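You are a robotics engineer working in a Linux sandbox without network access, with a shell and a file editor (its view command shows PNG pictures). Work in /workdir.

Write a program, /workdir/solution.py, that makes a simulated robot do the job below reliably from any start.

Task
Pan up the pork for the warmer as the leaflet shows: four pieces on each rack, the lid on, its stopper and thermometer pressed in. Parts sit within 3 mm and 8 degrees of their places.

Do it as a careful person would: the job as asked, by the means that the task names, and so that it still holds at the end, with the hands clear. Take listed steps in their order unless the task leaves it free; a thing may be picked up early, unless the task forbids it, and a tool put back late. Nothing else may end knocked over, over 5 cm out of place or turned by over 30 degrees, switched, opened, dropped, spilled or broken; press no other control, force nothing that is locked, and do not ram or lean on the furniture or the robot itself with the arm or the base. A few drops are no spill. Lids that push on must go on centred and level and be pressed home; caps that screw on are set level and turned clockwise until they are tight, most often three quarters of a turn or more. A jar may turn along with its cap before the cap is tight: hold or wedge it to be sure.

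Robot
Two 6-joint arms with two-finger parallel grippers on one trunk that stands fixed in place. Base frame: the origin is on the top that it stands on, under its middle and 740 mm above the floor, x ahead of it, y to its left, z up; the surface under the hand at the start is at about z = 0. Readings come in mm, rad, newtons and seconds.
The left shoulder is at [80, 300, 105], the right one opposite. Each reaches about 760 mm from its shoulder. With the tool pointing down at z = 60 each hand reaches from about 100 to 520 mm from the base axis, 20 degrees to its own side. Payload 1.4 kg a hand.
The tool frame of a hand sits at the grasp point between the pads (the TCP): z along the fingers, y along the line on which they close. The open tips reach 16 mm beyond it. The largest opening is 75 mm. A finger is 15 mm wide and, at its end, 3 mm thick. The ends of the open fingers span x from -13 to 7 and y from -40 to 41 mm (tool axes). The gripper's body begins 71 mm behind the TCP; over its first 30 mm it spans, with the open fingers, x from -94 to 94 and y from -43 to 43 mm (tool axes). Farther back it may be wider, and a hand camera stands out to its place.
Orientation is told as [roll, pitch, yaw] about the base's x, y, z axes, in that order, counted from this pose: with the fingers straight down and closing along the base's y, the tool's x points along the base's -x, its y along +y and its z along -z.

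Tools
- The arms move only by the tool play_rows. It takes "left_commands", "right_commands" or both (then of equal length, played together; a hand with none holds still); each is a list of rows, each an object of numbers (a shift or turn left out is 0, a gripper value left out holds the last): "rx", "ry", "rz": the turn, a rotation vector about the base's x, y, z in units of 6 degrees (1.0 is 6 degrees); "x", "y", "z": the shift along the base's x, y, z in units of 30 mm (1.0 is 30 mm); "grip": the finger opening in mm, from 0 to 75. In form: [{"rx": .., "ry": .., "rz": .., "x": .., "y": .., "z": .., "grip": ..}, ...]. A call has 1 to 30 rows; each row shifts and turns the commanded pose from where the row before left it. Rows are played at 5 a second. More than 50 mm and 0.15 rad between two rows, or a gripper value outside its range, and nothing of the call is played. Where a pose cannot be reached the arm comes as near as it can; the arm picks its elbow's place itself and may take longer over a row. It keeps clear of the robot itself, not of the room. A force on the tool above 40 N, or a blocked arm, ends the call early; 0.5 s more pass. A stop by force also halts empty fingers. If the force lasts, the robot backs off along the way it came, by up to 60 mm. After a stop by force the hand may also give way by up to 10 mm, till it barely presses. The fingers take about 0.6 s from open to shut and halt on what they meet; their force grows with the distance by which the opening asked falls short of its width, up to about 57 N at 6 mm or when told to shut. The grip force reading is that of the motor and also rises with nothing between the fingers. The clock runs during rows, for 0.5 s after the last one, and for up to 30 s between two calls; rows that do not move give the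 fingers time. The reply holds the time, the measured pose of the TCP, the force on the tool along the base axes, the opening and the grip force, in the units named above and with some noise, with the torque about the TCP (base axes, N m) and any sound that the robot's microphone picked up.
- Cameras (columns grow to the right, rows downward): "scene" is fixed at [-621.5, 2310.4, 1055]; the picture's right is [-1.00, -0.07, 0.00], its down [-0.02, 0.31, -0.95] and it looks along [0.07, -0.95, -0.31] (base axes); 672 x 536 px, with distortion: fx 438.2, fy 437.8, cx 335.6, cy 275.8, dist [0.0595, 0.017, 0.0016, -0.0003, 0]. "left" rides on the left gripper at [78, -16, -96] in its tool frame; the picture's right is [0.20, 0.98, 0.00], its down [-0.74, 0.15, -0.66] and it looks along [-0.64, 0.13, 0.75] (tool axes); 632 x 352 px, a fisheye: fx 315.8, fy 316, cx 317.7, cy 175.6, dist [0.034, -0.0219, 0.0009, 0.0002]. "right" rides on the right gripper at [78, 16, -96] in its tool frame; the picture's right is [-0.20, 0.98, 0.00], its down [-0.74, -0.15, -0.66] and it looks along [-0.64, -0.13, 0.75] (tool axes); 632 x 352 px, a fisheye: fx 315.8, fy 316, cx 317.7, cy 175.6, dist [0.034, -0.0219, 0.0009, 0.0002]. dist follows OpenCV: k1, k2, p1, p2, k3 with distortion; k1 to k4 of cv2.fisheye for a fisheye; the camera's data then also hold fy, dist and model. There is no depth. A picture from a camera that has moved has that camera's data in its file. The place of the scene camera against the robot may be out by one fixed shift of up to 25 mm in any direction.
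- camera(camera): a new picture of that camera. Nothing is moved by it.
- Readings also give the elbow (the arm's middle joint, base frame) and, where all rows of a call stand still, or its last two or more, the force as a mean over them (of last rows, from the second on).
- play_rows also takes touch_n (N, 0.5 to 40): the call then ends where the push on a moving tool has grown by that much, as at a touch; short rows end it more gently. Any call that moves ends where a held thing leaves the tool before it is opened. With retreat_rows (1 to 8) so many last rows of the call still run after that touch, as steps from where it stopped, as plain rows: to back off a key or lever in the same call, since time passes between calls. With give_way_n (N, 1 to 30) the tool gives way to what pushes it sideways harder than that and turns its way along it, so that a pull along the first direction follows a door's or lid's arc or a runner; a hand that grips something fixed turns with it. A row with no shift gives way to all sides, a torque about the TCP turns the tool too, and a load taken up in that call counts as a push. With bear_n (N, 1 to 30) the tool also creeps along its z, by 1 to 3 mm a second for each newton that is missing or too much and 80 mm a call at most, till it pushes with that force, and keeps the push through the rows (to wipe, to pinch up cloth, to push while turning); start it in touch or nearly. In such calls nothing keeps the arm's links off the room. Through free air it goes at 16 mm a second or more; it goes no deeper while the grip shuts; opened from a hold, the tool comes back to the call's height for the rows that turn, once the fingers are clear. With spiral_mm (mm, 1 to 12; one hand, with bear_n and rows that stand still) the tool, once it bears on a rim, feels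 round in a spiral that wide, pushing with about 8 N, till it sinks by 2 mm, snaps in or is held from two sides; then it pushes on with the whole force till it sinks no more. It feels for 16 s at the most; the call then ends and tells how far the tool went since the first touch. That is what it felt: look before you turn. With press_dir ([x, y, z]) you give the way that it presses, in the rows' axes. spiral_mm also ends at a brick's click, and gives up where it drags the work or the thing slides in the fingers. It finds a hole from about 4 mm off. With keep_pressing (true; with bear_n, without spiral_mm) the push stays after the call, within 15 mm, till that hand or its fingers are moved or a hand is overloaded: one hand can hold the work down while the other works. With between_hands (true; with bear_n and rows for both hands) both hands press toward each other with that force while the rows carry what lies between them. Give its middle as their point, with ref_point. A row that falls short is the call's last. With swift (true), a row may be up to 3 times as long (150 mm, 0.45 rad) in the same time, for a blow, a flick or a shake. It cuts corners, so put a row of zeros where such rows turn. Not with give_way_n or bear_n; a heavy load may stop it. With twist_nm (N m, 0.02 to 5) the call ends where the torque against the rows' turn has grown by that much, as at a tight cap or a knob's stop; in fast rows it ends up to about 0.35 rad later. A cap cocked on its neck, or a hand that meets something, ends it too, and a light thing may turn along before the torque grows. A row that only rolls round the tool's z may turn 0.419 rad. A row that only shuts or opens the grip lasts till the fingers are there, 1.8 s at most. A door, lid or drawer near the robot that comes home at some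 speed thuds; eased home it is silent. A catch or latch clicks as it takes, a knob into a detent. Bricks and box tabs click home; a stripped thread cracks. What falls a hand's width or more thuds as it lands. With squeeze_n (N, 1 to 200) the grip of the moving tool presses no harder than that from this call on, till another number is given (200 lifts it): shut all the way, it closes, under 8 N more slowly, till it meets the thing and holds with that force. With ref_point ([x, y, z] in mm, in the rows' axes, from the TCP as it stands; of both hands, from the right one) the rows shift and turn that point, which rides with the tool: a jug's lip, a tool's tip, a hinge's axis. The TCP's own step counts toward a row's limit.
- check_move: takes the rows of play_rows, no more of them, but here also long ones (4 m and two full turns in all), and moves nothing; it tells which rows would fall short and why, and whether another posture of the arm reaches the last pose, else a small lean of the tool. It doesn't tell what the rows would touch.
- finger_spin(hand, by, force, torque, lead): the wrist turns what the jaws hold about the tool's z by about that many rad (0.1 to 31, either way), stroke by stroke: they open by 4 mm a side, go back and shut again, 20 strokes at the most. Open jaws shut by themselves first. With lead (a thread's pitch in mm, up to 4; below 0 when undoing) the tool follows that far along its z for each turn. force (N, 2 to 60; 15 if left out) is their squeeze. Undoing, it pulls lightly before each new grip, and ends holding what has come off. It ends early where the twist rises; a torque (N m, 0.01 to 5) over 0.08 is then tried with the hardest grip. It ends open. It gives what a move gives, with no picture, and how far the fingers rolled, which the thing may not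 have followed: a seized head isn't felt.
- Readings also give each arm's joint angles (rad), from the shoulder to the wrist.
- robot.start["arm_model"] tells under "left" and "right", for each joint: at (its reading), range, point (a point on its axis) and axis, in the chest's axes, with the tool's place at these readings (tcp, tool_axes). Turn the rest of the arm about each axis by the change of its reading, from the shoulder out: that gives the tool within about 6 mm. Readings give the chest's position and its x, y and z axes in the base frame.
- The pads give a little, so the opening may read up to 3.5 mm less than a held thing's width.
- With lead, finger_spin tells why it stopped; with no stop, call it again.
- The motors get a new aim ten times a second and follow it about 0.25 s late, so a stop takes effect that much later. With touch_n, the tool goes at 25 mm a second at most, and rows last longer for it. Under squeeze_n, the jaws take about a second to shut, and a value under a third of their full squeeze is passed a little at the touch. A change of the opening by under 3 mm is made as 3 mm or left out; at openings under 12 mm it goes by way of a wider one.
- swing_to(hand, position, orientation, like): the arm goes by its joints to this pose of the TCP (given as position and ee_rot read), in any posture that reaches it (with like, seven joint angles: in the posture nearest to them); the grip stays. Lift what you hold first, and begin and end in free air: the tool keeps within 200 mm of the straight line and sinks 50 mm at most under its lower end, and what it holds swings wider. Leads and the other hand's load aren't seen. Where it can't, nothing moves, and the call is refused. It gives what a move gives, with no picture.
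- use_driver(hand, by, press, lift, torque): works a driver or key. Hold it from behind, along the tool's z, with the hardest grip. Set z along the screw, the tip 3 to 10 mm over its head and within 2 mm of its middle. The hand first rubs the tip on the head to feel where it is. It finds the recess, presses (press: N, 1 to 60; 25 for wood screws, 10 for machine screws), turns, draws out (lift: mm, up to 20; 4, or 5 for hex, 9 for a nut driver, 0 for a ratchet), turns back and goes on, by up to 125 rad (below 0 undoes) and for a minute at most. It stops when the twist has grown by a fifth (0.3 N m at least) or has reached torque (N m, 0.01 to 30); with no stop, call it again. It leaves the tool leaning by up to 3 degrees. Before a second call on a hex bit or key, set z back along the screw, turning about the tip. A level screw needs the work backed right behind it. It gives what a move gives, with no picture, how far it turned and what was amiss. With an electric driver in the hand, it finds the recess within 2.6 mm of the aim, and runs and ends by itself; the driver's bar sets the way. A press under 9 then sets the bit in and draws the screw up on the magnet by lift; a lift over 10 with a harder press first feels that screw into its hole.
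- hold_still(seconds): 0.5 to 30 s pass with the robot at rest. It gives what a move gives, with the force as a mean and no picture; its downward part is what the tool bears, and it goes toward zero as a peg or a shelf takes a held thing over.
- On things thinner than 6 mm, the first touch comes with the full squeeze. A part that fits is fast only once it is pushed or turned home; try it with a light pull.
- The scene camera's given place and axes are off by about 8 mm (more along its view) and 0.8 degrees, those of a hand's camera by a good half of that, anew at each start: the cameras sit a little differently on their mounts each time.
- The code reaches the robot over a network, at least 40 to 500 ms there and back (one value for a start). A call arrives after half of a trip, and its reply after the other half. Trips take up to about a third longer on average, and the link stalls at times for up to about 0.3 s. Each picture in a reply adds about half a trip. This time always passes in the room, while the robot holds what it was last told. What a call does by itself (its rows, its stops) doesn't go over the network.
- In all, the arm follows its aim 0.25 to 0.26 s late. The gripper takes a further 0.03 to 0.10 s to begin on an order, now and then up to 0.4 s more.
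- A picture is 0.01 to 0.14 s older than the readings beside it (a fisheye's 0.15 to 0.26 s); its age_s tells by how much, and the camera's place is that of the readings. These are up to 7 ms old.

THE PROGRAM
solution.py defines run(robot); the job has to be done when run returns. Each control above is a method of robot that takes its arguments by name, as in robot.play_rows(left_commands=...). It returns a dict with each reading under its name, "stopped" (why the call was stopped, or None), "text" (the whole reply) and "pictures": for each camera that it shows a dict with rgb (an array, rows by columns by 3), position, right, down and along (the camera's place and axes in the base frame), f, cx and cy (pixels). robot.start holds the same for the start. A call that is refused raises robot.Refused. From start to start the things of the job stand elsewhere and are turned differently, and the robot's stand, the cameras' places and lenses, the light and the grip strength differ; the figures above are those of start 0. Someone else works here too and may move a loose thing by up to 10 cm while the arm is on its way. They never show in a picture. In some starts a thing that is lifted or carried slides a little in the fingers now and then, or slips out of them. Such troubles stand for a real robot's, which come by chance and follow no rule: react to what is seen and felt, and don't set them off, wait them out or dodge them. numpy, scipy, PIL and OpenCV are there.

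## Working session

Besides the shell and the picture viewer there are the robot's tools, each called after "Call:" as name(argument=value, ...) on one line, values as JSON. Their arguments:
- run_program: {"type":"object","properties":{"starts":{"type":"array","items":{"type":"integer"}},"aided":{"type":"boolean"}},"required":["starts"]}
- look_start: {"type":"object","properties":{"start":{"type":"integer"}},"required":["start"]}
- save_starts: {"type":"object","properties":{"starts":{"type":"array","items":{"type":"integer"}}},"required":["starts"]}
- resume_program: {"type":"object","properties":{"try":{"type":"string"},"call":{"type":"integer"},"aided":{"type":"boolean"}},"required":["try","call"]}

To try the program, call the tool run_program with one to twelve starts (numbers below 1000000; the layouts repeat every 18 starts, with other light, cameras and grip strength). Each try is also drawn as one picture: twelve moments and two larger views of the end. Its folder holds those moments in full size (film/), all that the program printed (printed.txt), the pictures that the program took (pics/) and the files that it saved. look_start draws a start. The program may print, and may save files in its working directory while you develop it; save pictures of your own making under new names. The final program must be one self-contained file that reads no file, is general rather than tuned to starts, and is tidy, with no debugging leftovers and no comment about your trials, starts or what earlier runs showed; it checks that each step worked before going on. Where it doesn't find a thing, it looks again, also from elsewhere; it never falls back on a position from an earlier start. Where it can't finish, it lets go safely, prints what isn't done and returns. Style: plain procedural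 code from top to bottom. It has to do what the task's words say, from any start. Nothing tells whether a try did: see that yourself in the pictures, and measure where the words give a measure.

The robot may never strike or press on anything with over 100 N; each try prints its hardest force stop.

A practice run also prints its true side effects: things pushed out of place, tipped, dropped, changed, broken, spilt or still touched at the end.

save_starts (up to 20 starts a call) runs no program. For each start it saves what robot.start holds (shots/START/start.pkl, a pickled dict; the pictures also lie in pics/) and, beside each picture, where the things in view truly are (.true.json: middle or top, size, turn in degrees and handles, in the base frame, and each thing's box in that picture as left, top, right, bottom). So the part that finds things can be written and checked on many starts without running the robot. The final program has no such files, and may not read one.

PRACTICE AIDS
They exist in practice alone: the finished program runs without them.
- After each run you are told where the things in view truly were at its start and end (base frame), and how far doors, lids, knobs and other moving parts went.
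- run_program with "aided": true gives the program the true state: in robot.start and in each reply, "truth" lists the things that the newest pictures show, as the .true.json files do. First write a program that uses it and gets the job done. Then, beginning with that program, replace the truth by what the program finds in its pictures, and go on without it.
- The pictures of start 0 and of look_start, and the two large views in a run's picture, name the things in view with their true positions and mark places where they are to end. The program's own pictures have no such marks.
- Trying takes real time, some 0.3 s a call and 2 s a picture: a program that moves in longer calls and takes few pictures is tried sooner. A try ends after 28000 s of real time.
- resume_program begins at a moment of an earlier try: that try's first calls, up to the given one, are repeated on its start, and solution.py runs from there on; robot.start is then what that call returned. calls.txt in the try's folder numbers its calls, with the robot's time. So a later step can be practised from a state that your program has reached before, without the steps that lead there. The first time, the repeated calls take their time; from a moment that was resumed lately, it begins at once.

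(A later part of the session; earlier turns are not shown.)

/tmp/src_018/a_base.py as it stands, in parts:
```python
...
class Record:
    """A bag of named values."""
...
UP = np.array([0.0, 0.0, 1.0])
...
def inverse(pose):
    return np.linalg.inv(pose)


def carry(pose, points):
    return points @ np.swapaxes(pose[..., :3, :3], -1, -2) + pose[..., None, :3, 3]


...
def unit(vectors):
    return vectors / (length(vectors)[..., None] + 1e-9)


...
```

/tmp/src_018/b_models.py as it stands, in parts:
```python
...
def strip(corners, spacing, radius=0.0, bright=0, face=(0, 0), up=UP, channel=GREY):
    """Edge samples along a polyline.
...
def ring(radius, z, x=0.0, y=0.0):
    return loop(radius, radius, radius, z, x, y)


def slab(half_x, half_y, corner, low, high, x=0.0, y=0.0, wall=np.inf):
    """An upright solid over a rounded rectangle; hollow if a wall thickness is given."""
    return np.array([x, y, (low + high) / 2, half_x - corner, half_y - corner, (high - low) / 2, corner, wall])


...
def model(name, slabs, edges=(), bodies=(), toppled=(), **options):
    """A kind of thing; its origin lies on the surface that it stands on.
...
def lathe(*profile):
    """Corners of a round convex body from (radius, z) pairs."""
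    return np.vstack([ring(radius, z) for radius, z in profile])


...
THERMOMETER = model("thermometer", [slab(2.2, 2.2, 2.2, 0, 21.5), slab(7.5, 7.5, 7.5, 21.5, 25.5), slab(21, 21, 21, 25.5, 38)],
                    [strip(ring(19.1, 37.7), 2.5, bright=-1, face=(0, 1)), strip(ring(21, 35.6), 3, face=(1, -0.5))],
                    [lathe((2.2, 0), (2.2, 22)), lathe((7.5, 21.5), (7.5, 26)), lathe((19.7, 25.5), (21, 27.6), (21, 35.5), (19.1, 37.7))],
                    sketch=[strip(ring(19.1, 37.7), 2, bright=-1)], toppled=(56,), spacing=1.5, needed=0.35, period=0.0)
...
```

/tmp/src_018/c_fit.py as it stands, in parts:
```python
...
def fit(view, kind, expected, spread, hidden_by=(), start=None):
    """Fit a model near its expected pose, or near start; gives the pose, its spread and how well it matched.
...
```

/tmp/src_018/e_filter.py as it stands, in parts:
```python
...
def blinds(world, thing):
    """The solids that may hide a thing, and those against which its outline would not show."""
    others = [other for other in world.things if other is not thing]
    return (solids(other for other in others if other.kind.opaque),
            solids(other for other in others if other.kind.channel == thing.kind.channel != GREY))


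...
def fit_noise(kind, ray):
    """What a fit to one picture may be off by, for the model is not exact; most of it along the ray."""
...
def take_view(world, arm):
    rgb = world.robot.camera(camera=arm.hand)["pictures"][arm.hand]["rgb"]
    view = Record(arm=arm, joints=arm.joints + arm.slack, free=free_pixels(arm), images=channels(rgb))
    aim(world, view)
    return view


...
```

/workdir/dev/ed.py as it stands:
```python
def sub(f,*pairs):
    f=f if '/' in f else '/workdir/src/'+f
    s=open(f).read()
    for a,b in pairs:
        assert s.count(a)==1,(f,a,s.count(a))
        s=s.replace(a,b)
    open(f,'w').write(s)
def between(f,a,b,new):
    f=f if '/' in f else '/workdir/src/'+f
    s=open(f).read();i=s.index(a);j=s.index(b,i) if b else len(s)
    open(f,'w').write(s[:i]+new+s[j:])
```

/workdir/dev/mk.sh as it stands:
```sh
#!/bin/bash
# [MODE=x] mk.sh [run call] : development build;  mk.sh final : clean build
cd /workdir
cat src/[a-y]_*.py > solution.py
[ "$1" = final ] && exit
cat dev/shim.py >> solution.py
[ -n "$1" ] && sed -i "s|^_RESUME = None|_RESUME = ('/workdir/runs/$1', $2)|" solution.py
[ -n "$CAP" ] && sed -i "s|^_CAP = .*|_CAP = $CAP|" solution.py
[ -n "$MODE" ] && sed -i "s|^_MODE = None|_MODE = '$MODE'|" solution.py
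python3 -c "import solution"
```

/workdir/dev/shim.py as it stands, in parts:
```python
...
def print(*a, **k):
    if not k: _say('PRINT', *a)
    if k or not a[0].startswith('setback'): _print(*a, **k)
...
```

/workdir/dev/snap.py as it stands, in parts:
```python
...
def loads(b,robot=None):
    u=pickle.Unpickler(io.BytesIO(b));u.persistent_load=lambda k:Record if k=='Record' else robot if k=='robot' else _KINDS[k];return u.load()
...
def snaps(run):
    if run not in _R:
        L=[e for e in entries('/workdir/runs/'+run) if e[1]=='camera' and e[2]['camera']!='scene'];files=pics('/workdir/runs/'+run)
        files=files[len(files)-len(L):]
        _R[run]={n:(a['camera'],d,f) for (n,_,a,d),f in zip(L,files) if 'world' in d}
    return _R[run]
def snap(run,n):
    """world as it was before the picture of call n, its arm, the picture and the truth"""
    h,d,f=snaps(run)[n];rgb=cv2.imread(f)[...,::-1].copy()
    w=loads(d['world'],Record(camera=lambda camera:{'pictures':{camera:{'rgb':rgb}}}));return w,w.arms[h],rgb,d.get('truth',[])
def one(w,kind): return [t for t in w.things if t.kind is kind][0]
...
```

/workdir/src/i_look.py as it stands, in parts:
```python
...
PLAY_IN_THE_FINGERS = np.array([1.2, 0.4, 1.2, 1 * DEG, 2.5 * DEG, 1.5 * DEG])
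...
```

```bash
cd /workdir; python3 - <<'E'
import sys; sys.path.insert(0,'dev')
from ed import *
between('b_models.py','THERMOMETER = model','HOLDER = model','''THERMOMETER = model("thermometer",
                    [slab(2.2, 2.2, 2.2, 0, 21.5), slab(7.5, 7.5, 7.5, 21.5, 25.5), slab(21, 21, 21, 25.5, 38)],
                    [strip(ring(18.8, 37.7), 1, bright=-1, face=(0, 1)), strip(ring(21, 35.6), 4, face=(1, -0.5))],
                    [lathe((2.2, 0), (2.2, 22)), lathe((7.5, 21.5), (7.5, 26)),
                     lathe((19.7, 25.5), (21, 27.6), (21, 35.5), (19.1, 37.7))],
                    sketch=[strip(ring(18.8, 37.7), 2, bright=-1)], toppled=(56,), spacing=2.0, needed=0.35, period=0.0)
''')
E
dev/mk.sh; cat > dev/t4.py <<'E'
from snap import *
import glob,os
np.set_printoptions(precision=1,suppress=True)
def variant(face,out,rim,r,low=0):
    k=Record(**vars(THERMOMETER));e=[strip(ring(r,37.7),face,bright=-1,face=(0,1)),strip(ring(21,35.6),rim,face=(1,-.5))]
    k.edges=np.vstack(e);k.spacing=out;return k
V=[variant(2.5,1.5,3,19.1),variant(1,2,4,18.8),variant(1,1.5,3,18.8)]
for p in sorted(glob.glob('/workdir/runs/0[12][0-9]_start*')):
    run=os.path.basename(p)
    if run<'016' or not os.path.exists(p+'/log.pkl') or 'PLAN' not in open(p+'/dev.txt').read() or ' thermometer 16 [' not in open(p+'/dev.txt').read(): continue
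    for n,(h,d,f) in snaps(run).items():
        w=loads(d['world']);t=one(w,THERMOMETER);a=w.arms[h]
        if a.held is not t or a.opening<30: continue
        w,a,rgb,T=snap(run,n);t=a.held;v=take_view(w,a);g=t.first_grip;out=[]
        tool=v.camera@inverse(a.camera);E=tool@g
        lever=np.kron(np.eye(2),tool[:3,:3]);lever[:3,3:]=np.cross(tool[:3,:3].T,E[:3,3]-carry(tool,8*UP[None])).T
        for k in V:
            f=fit(v,k,E,lever@np.diag(PLAY_IN_THE_FINGERS**2)@lever.T+fit_noise(k,E[:3,3]-v.camera[:3,3]),blinds(w,t))
            out.append('%.2f/%2.0f %s'%(f.score,f.surprise,tool[:3,:3].T@f.step[:3] if f.share else ''))
        print(run,n,'back %.2f'%(unit(v.camera[:3,3]-carry(E,37*UP[None])[0])@E[:3,2]),' | '.join(out))
E
OMP_NUM_THREADS=1 python3 dev/t4.py
```

```text
016_start36 787 back 0.18 0.35/ 2 [0.9 0.6 1.2] | 0.39/14 [1.2 0.7 3.5] | 0.39/14 [1.  0.7 3.7]
016_start36 790 back 0.18 0.29/ 4 [0.9 0.8 1.9] | 0.35/13 [1.1 0.8 3.5] | 0.31/ 6 [0.5 1.1 2.7]
016_start37 602 back 0.40 0.60/ 0 [ 0.6 -0.1 -0.4] | 0.59/ 1 [ 0.7 -0.3 -0.6] | 0.58/ 0 [ 0.4 -0.2 -0.3]
016_start37 605 back 0.40 0.68/ 0 [ 0.6  0.  -0.5] | 0.61/ 1 [ 0.4 -0.  -0.4] | 0.62/ 0 [ 0.3 -0.  -0.2]
016_start40 576 back 0.19 0.45/ 1 [-1.4  0.4  0.9] | 0.37/ 1 [-1.7  0.2  1.3] | 0.40/ 1 [-2.1  0.2  1.7]
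016_start40 579 back 0.19 0.48/ 0 [-1.   0.3  0.4] | 0.41/ 1 [-1.6  0.1  1.2] | 0.43/ 1 [-1.6  0.1  1.2]
016_start41 634 back 0.24 0.31/10 [1.  0.2 4. ] | 0.32/10 [0.9 0.3 4.2] | 0.32/11 [0.6 0.2 4.6]
016_start41 637 back 0.24 0.30/ 9 [1.5 0.2 3.4] | 0.31/ 9 [1.3 0.2 3.6] | 0.31/ 9 [1.3 0.3 3.8]
016_start42 858 back 0.21 0.33/ 4 [0.3 0.1 2. ] | 0.36/ 4 [0.2 0.2 2.2] | 0.36/ 5 [-0.   0.2  2.5]
016_start42 861 back 0.21 0.32/ 5 [0.1 0.  2.4] | 0.35/ 5 [-0.1  0.1  2.6] | 0.33/ 5 [-0.2  0.1  2.8]
016_start43 823 back 0.15 0.34/ 3 [0.7 0.2 1.7] | 0.34/ 3 [0.5 0.3 2. ] | 0.33/ 3 [0.4 0.3 2.1]
016_start43 826 back 0.15 0.33/ 3 [0.5 0.3 1.8] | 0.34/ 3 [0.3 0.3 2.1] | 0.33/ 3 [0.3 0.5 2.1]
016_start44 710 back 0.29 0.41/ 1 [-0.3 -0.2  1.9] | 0.23/ 8 [-3.8 -0.3  1.6] | 0.22/ 7 [-3.5 -0.3  1.4]
016_start44 713 back 0.29 0.48/ 1 [-0.1 -0.4  1.6] | 0.39/ 2 [-1.  -0.6  2.7] | 0.39/ 2 [-1.  -0.5  2.6]
016_start44 723 back 0.29 0.40/ 1 [-0.2 -0.3  1.7] | 0.37/ 3 [-1.2 -0.5  3. ] | 0.36/ 4 [-1.8 -0.6  3.7]
016_start44 728 back 0.29 0.41/ 1 [-0.4 -0.3  1.7] | 0.50/ 1 [-0.1 -0.2  1.4] | 0.45/ 2 [-0.3 -0.3  1.7]
016_start44 735 back 0.29 0.52/ 0 [ 0.2 -0.3  0.9] | 0.39/ 2 [-1.1 -0.6  2.7] | 0.38/ 2 [-0.9 -0.5  2.4]
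016_start44 738 back 0.29 0.53/ 1 [-0.5 -0.5  1.9] | 0.41/ 3 [-1.5 -0.8  3.2] | 0.42/ 3 [-1.6 -0.8  3.3]
016_start44 747 back 0.29 0.71/ 1 [ 0.3 -0.7  1. ] | 0.69/ 2 [-0.2 -0.8  1.5] | 0.67/ 2 [-0.5 -0.9  1.8]
016_start44 749 back 0.29 0.70/ 1 [ 0.3 -0.7  1. ] | 0.70/ 2 [-0.4 -0.9  1.8] | 0.68/ 3 [-0.6 -0.9  2.1]
016_start48 865 back 0.20 0.78/ 2 [-0.6  0.2 -1.8] | 0.79/ 2 [-0.9  0.1 -1.4] | 0.76/ 2 [-0.9  0.1 -1.5]
016_start48 868 back 0.20 0.81/ 2 [-0.7  0.2 -1.6] | 0.82/ 1 [-1.   0.1 -1.3] | 0.80/ 1 [-1.   0.1 -1.3]
016_start49 682 back 0.07 0.54/ 3 [1.  0.8 1.4] | 0.64/ 3 [0.5 0.7 2.2] | 0.61/ 3 [0.5 0.7 2.2]
016_start49 686 back 0.07 0.49/ 3 [0.8 0.8 1.7] | 0.62/ 3 [0.4 0.7 2.4] | 0.60/ 4 [-0.1  0.6  3. ]
016_start49 693 back 0.07 0.39/ 5 [2.5 0.7 0.8] | 0.42/ 6 [1.3 0.5 2.5] | 0.40/ 6 [1.4 0.5 2.3]
016_start49 696 back 0.00 0.54/ 0 [ 0.1 -0.  -0. ] | 0.40/ 0 [-0.1 -0.1  0.3] | 0.43/ 0 [-0.3 -0.1  0.5]
016_start52 867 back 0.19 0.24/ 6 [-1.4 -0.3  2.4] | 0.30/ 7 [-1.7 -0.2  2.9] | 0.28/ 9 [-2.2 -0.2  3.6]
016_start52 870 back 0.19 0.25/ 6 [-1.1 -0.1  2.1] | 0.28/ 6 [-1.5  0.1  2.6] | 0.27/ 7 [-1.8  0.1  3. ]
017_start37 167 back 0.41 0.64/ 0 [ 0.2 -0.  -0.3] | 0.61/ 0 [ 0.4 -0.2 -0.6] | 0.62/ 0 [ 0.2 -0.2 -0.4]
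017_start37 170 back 0.41 0.65/ 0 [ 0.1 -0.2 -0.2] | 0.62/ 0 [ 0.2 -0.2 -0.4] | 0.62/ 0 [ 0.2 -0.2 -0.4]
017_start37 175 back 0.41 0.69/ 0 [-0.1 -0.2  0.1] | 0.64/ 0 [ 0.3 -0.3 -0.5] | 0.64/ 0 [-0.  -0.2 -0.1]
017_start37 177 back 0.41 0.65/ 0 [ 0.6 -0.  -0.6] | 0.61/ 1 [ 0.5 -0.1 -0.7] | 0.60/ 0 [ 0.4 -0.1 -0.6]
017_start37 179 back 0.41 0.56/15 [ 3.6 -0.5 -1.9] | 0.63/14 [ 3.1 -0.5 -1.3] | 0.59/14 [ 3.  -0.4 -1.2]
017_start37 181 back 0.41 0.54/16 [ 4.  -0.4 -2.4] | 0.66/14 [ 3.9 -0.4 -2.4] | 0.62/15 [ 3.6 -0.3 -1.9]
017_start37 184 back 0.41 0.30/25 [ 4.4  0.  -0.8] | 0.30/30 [ 4.7 -0.  -0.3] | 0.28/25 [ 4.1  0.1 -0.5]
017_start37 186 back 0.41 0.26/29 [ 4.6 -0.4 -0.9] | 0.30/33 [ 4.7 -0.5 -0.4] | 0.28/32 [ 4.6 -0.5 -0.4]
017_start37 188 back 0.41 0.19/23 [ 4.1 -0.5 -3.5] | 0.16/17 [ 2.6 -0.3 -2.8] | 0.14/14 [ 2.1 -0.3 -3.6]
017_start37 190 back 0.41 0.15/18 [ 3.1 -0.2 -3.4] | 0.20/20 [ 3.3  0.3 -2.9] | 0.18/21 [ 3.4  0.4 -2.9]
017_start37 194 back 0.41 0.08/12 [ 0.6  0.1 -4.3] | 0.13/17 [ 2.7  0.4 -3.1] | 0.32/31 [ 5.4 -0.5 -3.4]
017_start37 196 back 0.41 0.21/37 [ 4.9 -0.3 -2.3] | 0.23/25 [ 4.1 -0.5 -2.9] | 0.39/47 [ 5.8 -0.5 -2.1]
017_start37 198 back 0.41 0.20/32 [ 5.  -0.6 -3.1] | 0.24/22 [ 4.1 -0.4 -3.4] | 0.40/46 [ 6.4 -0.8 -2.8]
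017_start37 200 back 0.41 0.07/19 [ 1.9 -2.1  4. ] | 0.16/22 [ 4.3 -2.7 -0.4] | 0.16/21 [ 4.5 -2.7 -0.7]
017_start37 208 back 0.41 0.15/21 [ 3.3  0.1 -2.9] | 0.20/20 [ 3.4 -0.3 -2.9] | 0.17/20 [ 3.4  0.2 -3. ]
017_start37 210 back 0.41 0.15/21 [ 3.7  0.5 -4. ] | 0.18/23 [ 4.2 -0.1 -3.8] | 0.17/22 [ 3.7  0.5 -3.6]
017_start37 212 back 0.41 0.05/18 [4.7 0.4 3.6] | 0.09/17 [4.2 0.8 3.6] | 0.08/17 [4.3 0.7 3.5]
017_start37 214 back 0.41 0.03/14 [3.8 1.6 2.3] | 0.09/19 [ 2.9 -2.   2.9] | 0.08/21 [ 2.1 -2.2  3.8]
017_start37 246 back 0.29 0.30/ 8 [2.3 0.7 0.7] | 0.26/ 7 [2.4 0.8 0.7] | 0.26/ 8 [2.1 0.9 1.1]
017_start37 248 back 0.29 0.30/ 8 [2.2 0.7 0.7] | 0.27/ 7 [2.3 0.7 0.7] | 0.27/ 8 [2.  0.8 1.1]
017_start37 254 back 0.29 0.33/ 7 [2.8 0.5 0.1] | 0.28/ 8 [2.3 0.8 0.8] | 0.28/ 7 [2.5 0.6 0.5]
017_start37 256 back 0.29 0.35/ 7 [2.5 0.4 0.3] | 0.30/ 7 [2.1 0.6 0.8] | 0.30/ 7 [2.3 0.5 0.6]
017_start37 258 back 0.29 0.33/ 8 [2.4 0.4 0.5] | 0.30/ 8 [2.  0.7 1. ] | 0.29/ 9 [1.9 1.  1.1]
017_start37 260 back 0.29 0.33/ 8 [2.6 0.4 0.1] | 0.31/ 8 [2.3 0.6 0.6] | 0.30/ 8 [2.3 0.5 0.6]
017_start37 264 back 0.29 0.31/ 8 [2.2 0.6 0.6] | 0.32/ 8 [2.2 0.7 0.7] | 0.31/ 8 [2.  0.7 0.9]
017_start37 266 back 0.29 0.38/ 9 [2.3 0.4 0.4] | 0.37/ 9 [2.  0.7 0.8] | 0.37/ 9 [1.9 0.6 1. ]
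017_start37 268 back 0.29 0.37/10 [2.5 0.4 0.2] | 0.37/10 [1.9 0.7 1.1] | 0.36/10 [2.1 0.6 0.8]
017_start37 270 back 0.29 0.35/ 9 [2.6 0.4 0. ] | 0.37/ 9 [2.1 0.8 0.6] | 0.36/10 [2.1 0.8 0.6]
017_start37 273 back 0.29 0.28/ 9 [ 2.7  0.3 -0.3] | 0.33/ 9 [2.4 0.6 0.2] | 0.31/ 9 [2.3 0.5 0.4]
017_start37 275 back 0.29 0.35/ 8 [ 2.8  0.  -0.5] | 0.33/ 8 [2.2 0.3 0.3] | 0.32/ 8 [2.3 0.2 0.1]
017_start37 277 back 0.29 0.34/ 9 [ 2.6  0.1 -0.1] | 0.36/10 [2.4 0.9 0.2] | 0.34/ 9 [2.3 0.4 0.4]
017_start37 279 back 0.29 0.27/10 [ 2.8  0.4 -0.3] | 0.33/10 [2.5 1.  0. ] | 0.29/ 9 [2.5 0.4 0.1]
017_start37 282 back 0.29 0.31/10 [2.5 0.6 0.2] | 0.34/10 [1.9 0.9 0.9] | 0.32/10 [1.9 0.8 0.9]
017_start37 284 back 0.29 0.30/ 8 [ 2.9  0.  -0.7] | 0.32/ 9 [2.2 0.5 0.4] | 0.31/ 9 [2.2 0.4 0.4]
017_start37 286 back 0.29 0.39/11 [ 3.   0.3 -1.1] | 0.40/12 [ 2.4  0.6 -0.2] | 0.38/12 [ 2.3  0.6 -0.1]
017_start37 288 back 0.29 0.34/12 [ 3.   0.6 -1. ] | 0.36/12 [ 2.8  0.8 -0.7] | 0.34/12 [ 2.5  0.8 -0.4]
017_start37 316 back 0.23 0.34/ 3 [0.9 0.4 0.2] | 0.32/ 4 [0.6 0.6 0.9] | 0.32/ 3 [0.5 0.6 0.9]
017_start37 318 back 0.23 0.37/ 5 [0.8 0.6 0.9] | 0.35/ 5 [0.5 0.7 1.4] | 0.35/ 6 [0.4 0.8 1.7]
017_start37 322 back 0.23 0.33/ 3 [0.6 0.3 0.7] | 0.32/ 4 [0.2 0.5 1.4] | 0.31/ 4 [0.3 0.4 1.2]
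017_start37 324 back 0.23 0.32/ 8 [1.1 1.4 0.9] | 0.30/ 7 [0.5 0.7 1.7] | 0.29/ 9 [0.6 1.5 1.7]
017_start37 326 back 0.23 0.31/ 4 [ 0.9 -0.2  0.4] | 0.29/ 4 [0.5 0.1 1.2] | 0.29/ 4 [ 0.4 -0.   1.2]
017_start37 328 back 0.23 0.36/ 4 [ 1.8  0.1 -0.4] | 0.32/ 4 [1.2 0.3 0.5] | 0.32/ 5 [1.  0.3 0.8]
017_start37 331 back 0.23 0.37/ 4 [1.  0.4 0.6] | 0.35/ 4 [0.7 0.6 1. ] | 0.35/ 6 [0.5 0.7 1.4]
017_start37 333 back 0.23 0.38/ 5 [ 0.9 -0.1  0.8] | 0.36/ 5 [0.5 0.1 1.3] | 0.36/ 6 [0.4 0.1 1.5]
017_start37 335 back 0.23 0.33/ 3 [ 1.2  0.4 -0.1] | 0.30/ 4 [0.6 0.5 0.8] | 0.31/ 4 [0.7 0.5 0.8]
017_start37 337 back 0.23 0.31/ 3 [ 1.3  0.1 -0.3] | 0.30/ 3 [0.6 0.2 0.6] | 0.30/ 3 [0.7 0.2 0.5]
017_start37 341 back 0.23 0.33/ 4 [ 1.4  0.4 -0.2] | 0.32/ 4 [0.8 0.6 0.6] | 0.32/ 4 [0.7 0.6 0.7]
017_start37 343 back 0.23 0.34/ 5 [1.3 0.5 0.4] | 0.32/ 6 [0.8 0.8 1. ] | 0.33/ 7 [0.7 0.8 1.2]
017_start37 345 back 0.23 0.31/ 4 [ 1.4  0.4 -0.1] | 0.31/ 4 [1.  0.4 0.5] | 0.30/ 4 [1.  0.4 0.5]
017_start37 347 back 0.23 0.31/ 4 [ 1.8  0.4 -0.8] | 0.29/ 3 [ 1.6  0.3 -0.4] | 0.29/ 4 [ 1.3  0.4 -0. ]
017_start37 350 back 0.23 0.36/ 4 [ 1.6  0.4 -0.2] | 0.33/ 4 [1.3 0.5 0.2] | 0.34/ 5 [0.9 0.6 0.7]
017_start37 352 back 0.23 0.33/ 4 [ 1.5  0.  -0.2] | 0.33/ 4 [ 0.8 -0.   0.7] | 0.33/ 4 [0.9 0.1 0.6]
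017_start37 354 back 0.23 0.38/ 4 [ 1.5  0.3 -0.3] | 0.35/ 5 [1.  0.4 0.5] | 0.35/ 5 [1.  0.5 0.7]
017_start37 356 back 0.23 0.30/ 4 [0.7 0.2 0.3] | 0.31/ 4 [0.3 0.3 1. ] | 0.30/ 4 [0.6 0.2 0.7]
017_start37 430 back 0.23 0.33/ 7 [ 1.9  0.1 -1.1] | 0.38/ 6 [ 1.8  0.1 -0.9] | 0.36/ 7 [ 1.7  0.2 -0.7]
017_start37 432 back 0.23 0.32/10 [ 1.7  1.1 -0.7] | 0.38/ 9 [ 1.4  1.1 -0.3] | 0.36/10 [ 1.4  1.2 -0.2]
017_start37 439 back 0.23 0.32/ 7 [ 2.   0.6 -1.2] | 0.37/ 7 [ 1.6  0.8 -0.7] | 0.36/ 7 [ 1.7  0.7 -0.8]
017_start37 441 back 0.23 0.37/ 7 [ 2.3  0.2 -1.7] | 0.40/ 6 [ 1.9  0.2 -1.1] | 0.39/ 7 [ 1.8  0.3 -1. ]
017_start37 443 back 0.23 0.35/ 7 [ 2.2  0.2 -1.6] | 0.39/ 6 [ 1.8  0.3 -1. ] | 0.38/ 6 [ 1.7  0.3 -0.9]
017_start37 445 back 0.23 0.29/ 8 [ 1.9  0.8 -1.2] | 0.35/ 7 [ 1.5  0.7 -0.7] | 0.33/ 7 [ 1.6  0.7 -0.8]
017_start37 452 back 0.23 0.34/ 7 [ 2.6  0.3 -2. ] | 0.38/ 6 [ 2.   0.4 -1.2] | 0.37/ 7 [ 1.6  0.5 -0.7]
017_start37 454 back 0.23 0.36/ 8 [ 2.3  0.5 -1.7] | 0.40/ 7 [ 2.   0.4 -1.3] | 0.39/ 7 [ 1.9  0.6 -1.1]
017_start37 456 back 0.23 0.41/ 7 [ 2.5  0.2 -1.9] | 0.44/ 6 [ 2.1  0.3 -1.3] | 0.42/ 7 [ 2.   0.3 -1.2]
017_start37 458 back 0.23 0.34/ 7 [ 2.5  0.1 -2. ] | 0.38/ 6 [ 2.   0.2 -1.4] | 0.36/ 6 [ 1.8  0.2 -1.1]
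017_start37 465 back 0.23 0.28/ 8 [ 2.4  0.8 -1.9] | 0.36/ 7 [ 1.9  0.4 -1.1] | 0.33/ 8 [ 1.7  1.  -0.8]
017_start37 467 back 0.23 0.34/ 8 [ 2.   0.6 -1.3] | 0.38/ 7 [ 1.8  0.7 -1. ] | 0.37/ 8 [ 1.6  0.7 -0.8]
017_start37 469 back 0.23 0.41/ 7 [ 2.5  0.1 -2. ] | 0.43/ 7 [ 2.   0.2 -1.4] | 0.41/ 7 [ 2.   0.3 -1.2]
017_start37 471 back 0.23 0.31/ 8 [ 2.3  0.4 -1.7] | 0.37/ 8 [ 2.   0.7 -1.2] | 0.36/ 8 [ 2.   0.6 -1.1]
017_start37 475 back 0.23 0.30/ 7 [ 2.3  0.  -1.8] | 0.37/ 7 [ 2.   0.1 -1.3] | 0.35/ 7 [ 1.8  0.1 -1. ]
017_start37 477 back 0.23 0.36/ 8 [ 2.2  0.4 -1.6] | 0.41/ 7 [ 2.1  0.5 -1.3] | 0.40/ 7 [ 1.9  0.6 -1.2]
017_start37 479 back 0.23 0.38/ 8 [ 2.5  0.2 -2.1] | 0.41/ 7 [ 2.   0.3 -1.2] | 0.39/ 7 [ 1.8  0.4 -1. ]
017_start37 481 back 0.23 0.36/ 7 [ 1.9  0.1 -1.2] | 0.40/ 7 [ 1.7  0.2 -1. ] | 0.39/ 7 [ 1.7  0.2 -0.9]
017_start45 141 back 0.48 0.63/ 0 [-0.1  0.2 -0.4] | 0.46/ 1 [-0.7  0.1 -0. ] | 0.45/ 0 [-0.7  0.1  0. ]
017_start45 144 back 0.48 0.59/ 0 [-0.   0.2 -0.5] | 0.45/ 1 [-2.  -0.2  1.4] | 0.45/ 1 [-2.  -0.1  1.5]
017_start45 159 back 0.48 0.59/ 0 [-0.4  0.2 -0.1] | 0.45/ 1 [-1.3  0.   0.6] | 0.45/ 1 [-1.5  0.1  0.8]
017_start45 161 back 0.48 0.64/ 0 [-0.2  0.2 -0.4] | 0.45/ 1 [-1.2 -0.   0.4] | 0.46/ 0 [-0.6  0.2 -0.1]
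017_start45 163 back 0.48 0.65/ 0 [-0.1  0.3 -0.6] | 0.46/ 0 [-1.   0.1  0.2] | 0.48/ 1 [-0.3  0.3 -0.4]
017_start45 165 back 0.48 0.60/ 0 [ 0.2  0.4 -0.8] | 0.46/ 1 [-0.4  0.3 -0.3] | 0.43/ 0 [-0.4  0.3 -0.4]
017_start45 173 back 0.48 0.59/ 0 [-0.2  0.1 -0.3] | 0.45/ 1 [-1.1 -0.   0.4] | 0.43/ 0 [-0.9  0.1  0.2]
017_start45 175 back 0.48 0.59/ 0 [-0.3  0.3 -0.2] | 0.53/10 [ 1.5  0.6 -2.6] | 0.45/ 1 [-1.4  0.2  0.7]
017_start45 177 back 0.48 0.61/ 0 [-0.5  0.2 -0.1] | 0.53/ 9 [ 1.1  0.5 -2.2] | 0.44/ 1 [-1.6  0.1  1. ]
017_start45 179 back 0.48 0.62/ 0 [ 0.   0.3 -0.6] | 0.47/ 1 [-1.5 -0.1  0.9] | 0.45/ 0 [-0.9  0.1  0.3]
017_start45 187 back 0.48 0.63/ 0 [-0.2  0.  -0.3] | 0.48/ 1 [-1.  -0.   0.3] | 0.46/ 0 [-0.8  0.   0.1]
017_start45 189 back 0.48 0.62/ 0 [-0.5  0.3 -0.1] | 0.56/12 [ 2.1  0.7 -3.3] | 0.45/ 1 [-1.4  0.3  0.7]
017_start45 191 back 0.48 0.63/ 0 [-0.3  0.2 -0.2] | 0.53/12 [ 2.3  0.7 -3.5] | 0.45/ 1 [-1.7  0.1  1. ]
017_start45 193 back 0.48 0.61/ 0 [ 0.1  0.2 -0.7] | 0.46/ 1 [-0.7  0.1 -0. ] | 0.44/ 0 [-0.5  0.2 -0.2]
017_start45 199 back 0.48 0.62/ 0 [ 0.1  0.2 -0.7] | 0.47/ 1 [-1.   0.   0.3] | 0.46/ 0 [-1.   0.   0.4]
017_start45 201 back 0.48 0.62/ 0 [-0.3  0.2 -0.2] | 0.45/ 1 [-1.4  0.1  0.7] | 0.45/ 1 [-1.3  0.2  0.6]
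017_start45 203 back 0.48 0.63/ 0 [-0.4  0.3 -0.2] | 0.45/ 1 [-1.5  0.2  0.8] | 0.45/ 1 [-1.4  0.2  0.7]
017_start45 205 back 0.48 0.64/ 0 [-0.   0.2 -0.5] | 0.47/ 1 [-1.3 -0.   0.6] | 0.47/ 0 [-0.8  0.1  0.2]
017_start48 300 back 0.19 0.65/ 1 [0.6 0.6 1. ] | 0.63/ 2 [0.1 0.5 1.8] | 0.62/ 2 [0.2 0.5 1.7]
017_start48 303 back 0.19 0.63/ 1 [0.5 0.6 1.3] | 0.63/ 2 [-0.   0.5  1.9] | 0.62/ 2 [-0.   0.5  1.9]
018_start36 157 back 0.20 0.32/ 4 [-0.2 -0.1  2.6] | 0.27/ 5 [-0.2 -0.1  2.9] | 0.27/ 5 [-0.5 -0.   3. ]
018_start36 160 back 0.20 0.29/ 5 [-0.4  0.   2.9] | 0.26/ 4 [-0.1 -0.1  2.7] | 0.26/ 5 [-0.5  0.   3.1]
018_start42 161 back 0.22 0.21/ 3 [-0.5 -0.5  1.9] | 0.25/ 5 [-0.4 -1.1  2. ] | 0.23/ 5 [-0.7 -1.1  2.3]
018_start42 164 back 0.22 0.23/ 3 [-0.3 -0.7  1.6] | 0.26/ 3 [ 0.7 -1.1  0.6] | 0.25/ 4 [-0.8 -0.7  2.3]
019_start39 44 back 0.18 0.34/ 0 [0.4 0.  0.6] | 0.38/ 1 [0.5 0.  0.6] | 0.36/ 1 [0.3 0.  0.7]
019_start39 47 back 0.18 0.53/ 1 [-0.5 -0.1  1.5] | 0.51/ 1 [-1.1 -0.2  2.2] | 0.51/ 2 [-1.3 -0.2  2.4]
020_start37 341 back 0.41 0.66/ 0 [ 0.3 -0.4 -0.5] | 0.64/ 1 [ 0.5 -0.4 -0.9] | 0.65/ 1 [ 0.3 -0.4 -0.7]
020_start37 344 back 0.41 0.66/ 1 [ 0.7 -0.4 -0.9] | 0.63/ 1 [ 0.5 -0.3 -0.9] | 0.64/ 1 [ 0.5 -0.4 -0.9]
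020_start40 262 back -0.05 0.44/ 7 [ 3.7 -0.3 -0.2] | 0.44/ 6 [ 3.4 -0.3 -0.1] | 0.44/ 7 [ 3.7 -0.3 -0.2]
020_start40 265 back -0.05 0.52/ 7 [ 3.3 -0.5  0.3] | 0.52/ 6 [ 3.3 -0.5  0.2] | 0.52/ 7 [ 3.3 -0.5  0.3]
020_start48 322 back 0.92 0.72/ 1 [-0.1 -0.8 -0.3] | 0.76/ 3 [-0.5 -1.  -0.9] | 0.76/ 3 [-0.5 -1.1 -0.9]
020_start48 326 back 0.92 0.76/ 2 [-0.4 -0.9 -0.4] | 0.78/ 4 [-0.5 -1.1 -1.1] | 0.78/ 4 [-0.6 -1.2 -1. ]
020_start48 355 back 0.92 0.62/ 2 [ 2.4  0.  -0.1] | 0.82/ 1 [ 1.9 -0.2 -0.6] | 0.81/ 1 [ 1.9 -0.2 -0.7]
020_start48 359 back 0.92 0.62/ 2 [ 2.5 -0.1 -0.4] | 0.78/ 1 [ 2.  -0.1 -0.6] | 0.78/ 1 [ 2.1 -0.1 -0.7]
020_start48 393 back 0.38 0.60/ 2 [ 1.2  0.1 -1.6] | 0.65/ 2 [ 1.3  0.1 -1.8] | 0.63/ 2 [ 1.3  0.1 -1.8]
020_start48 396 back 0.38 0.68/ 2 [ 1.1 -0.1 -1.6] | 0.70/ 2 [ 1.2 -0.1 -1.8] | 0.70/ 2 [ 1.2 -0.1 -1.8]
```

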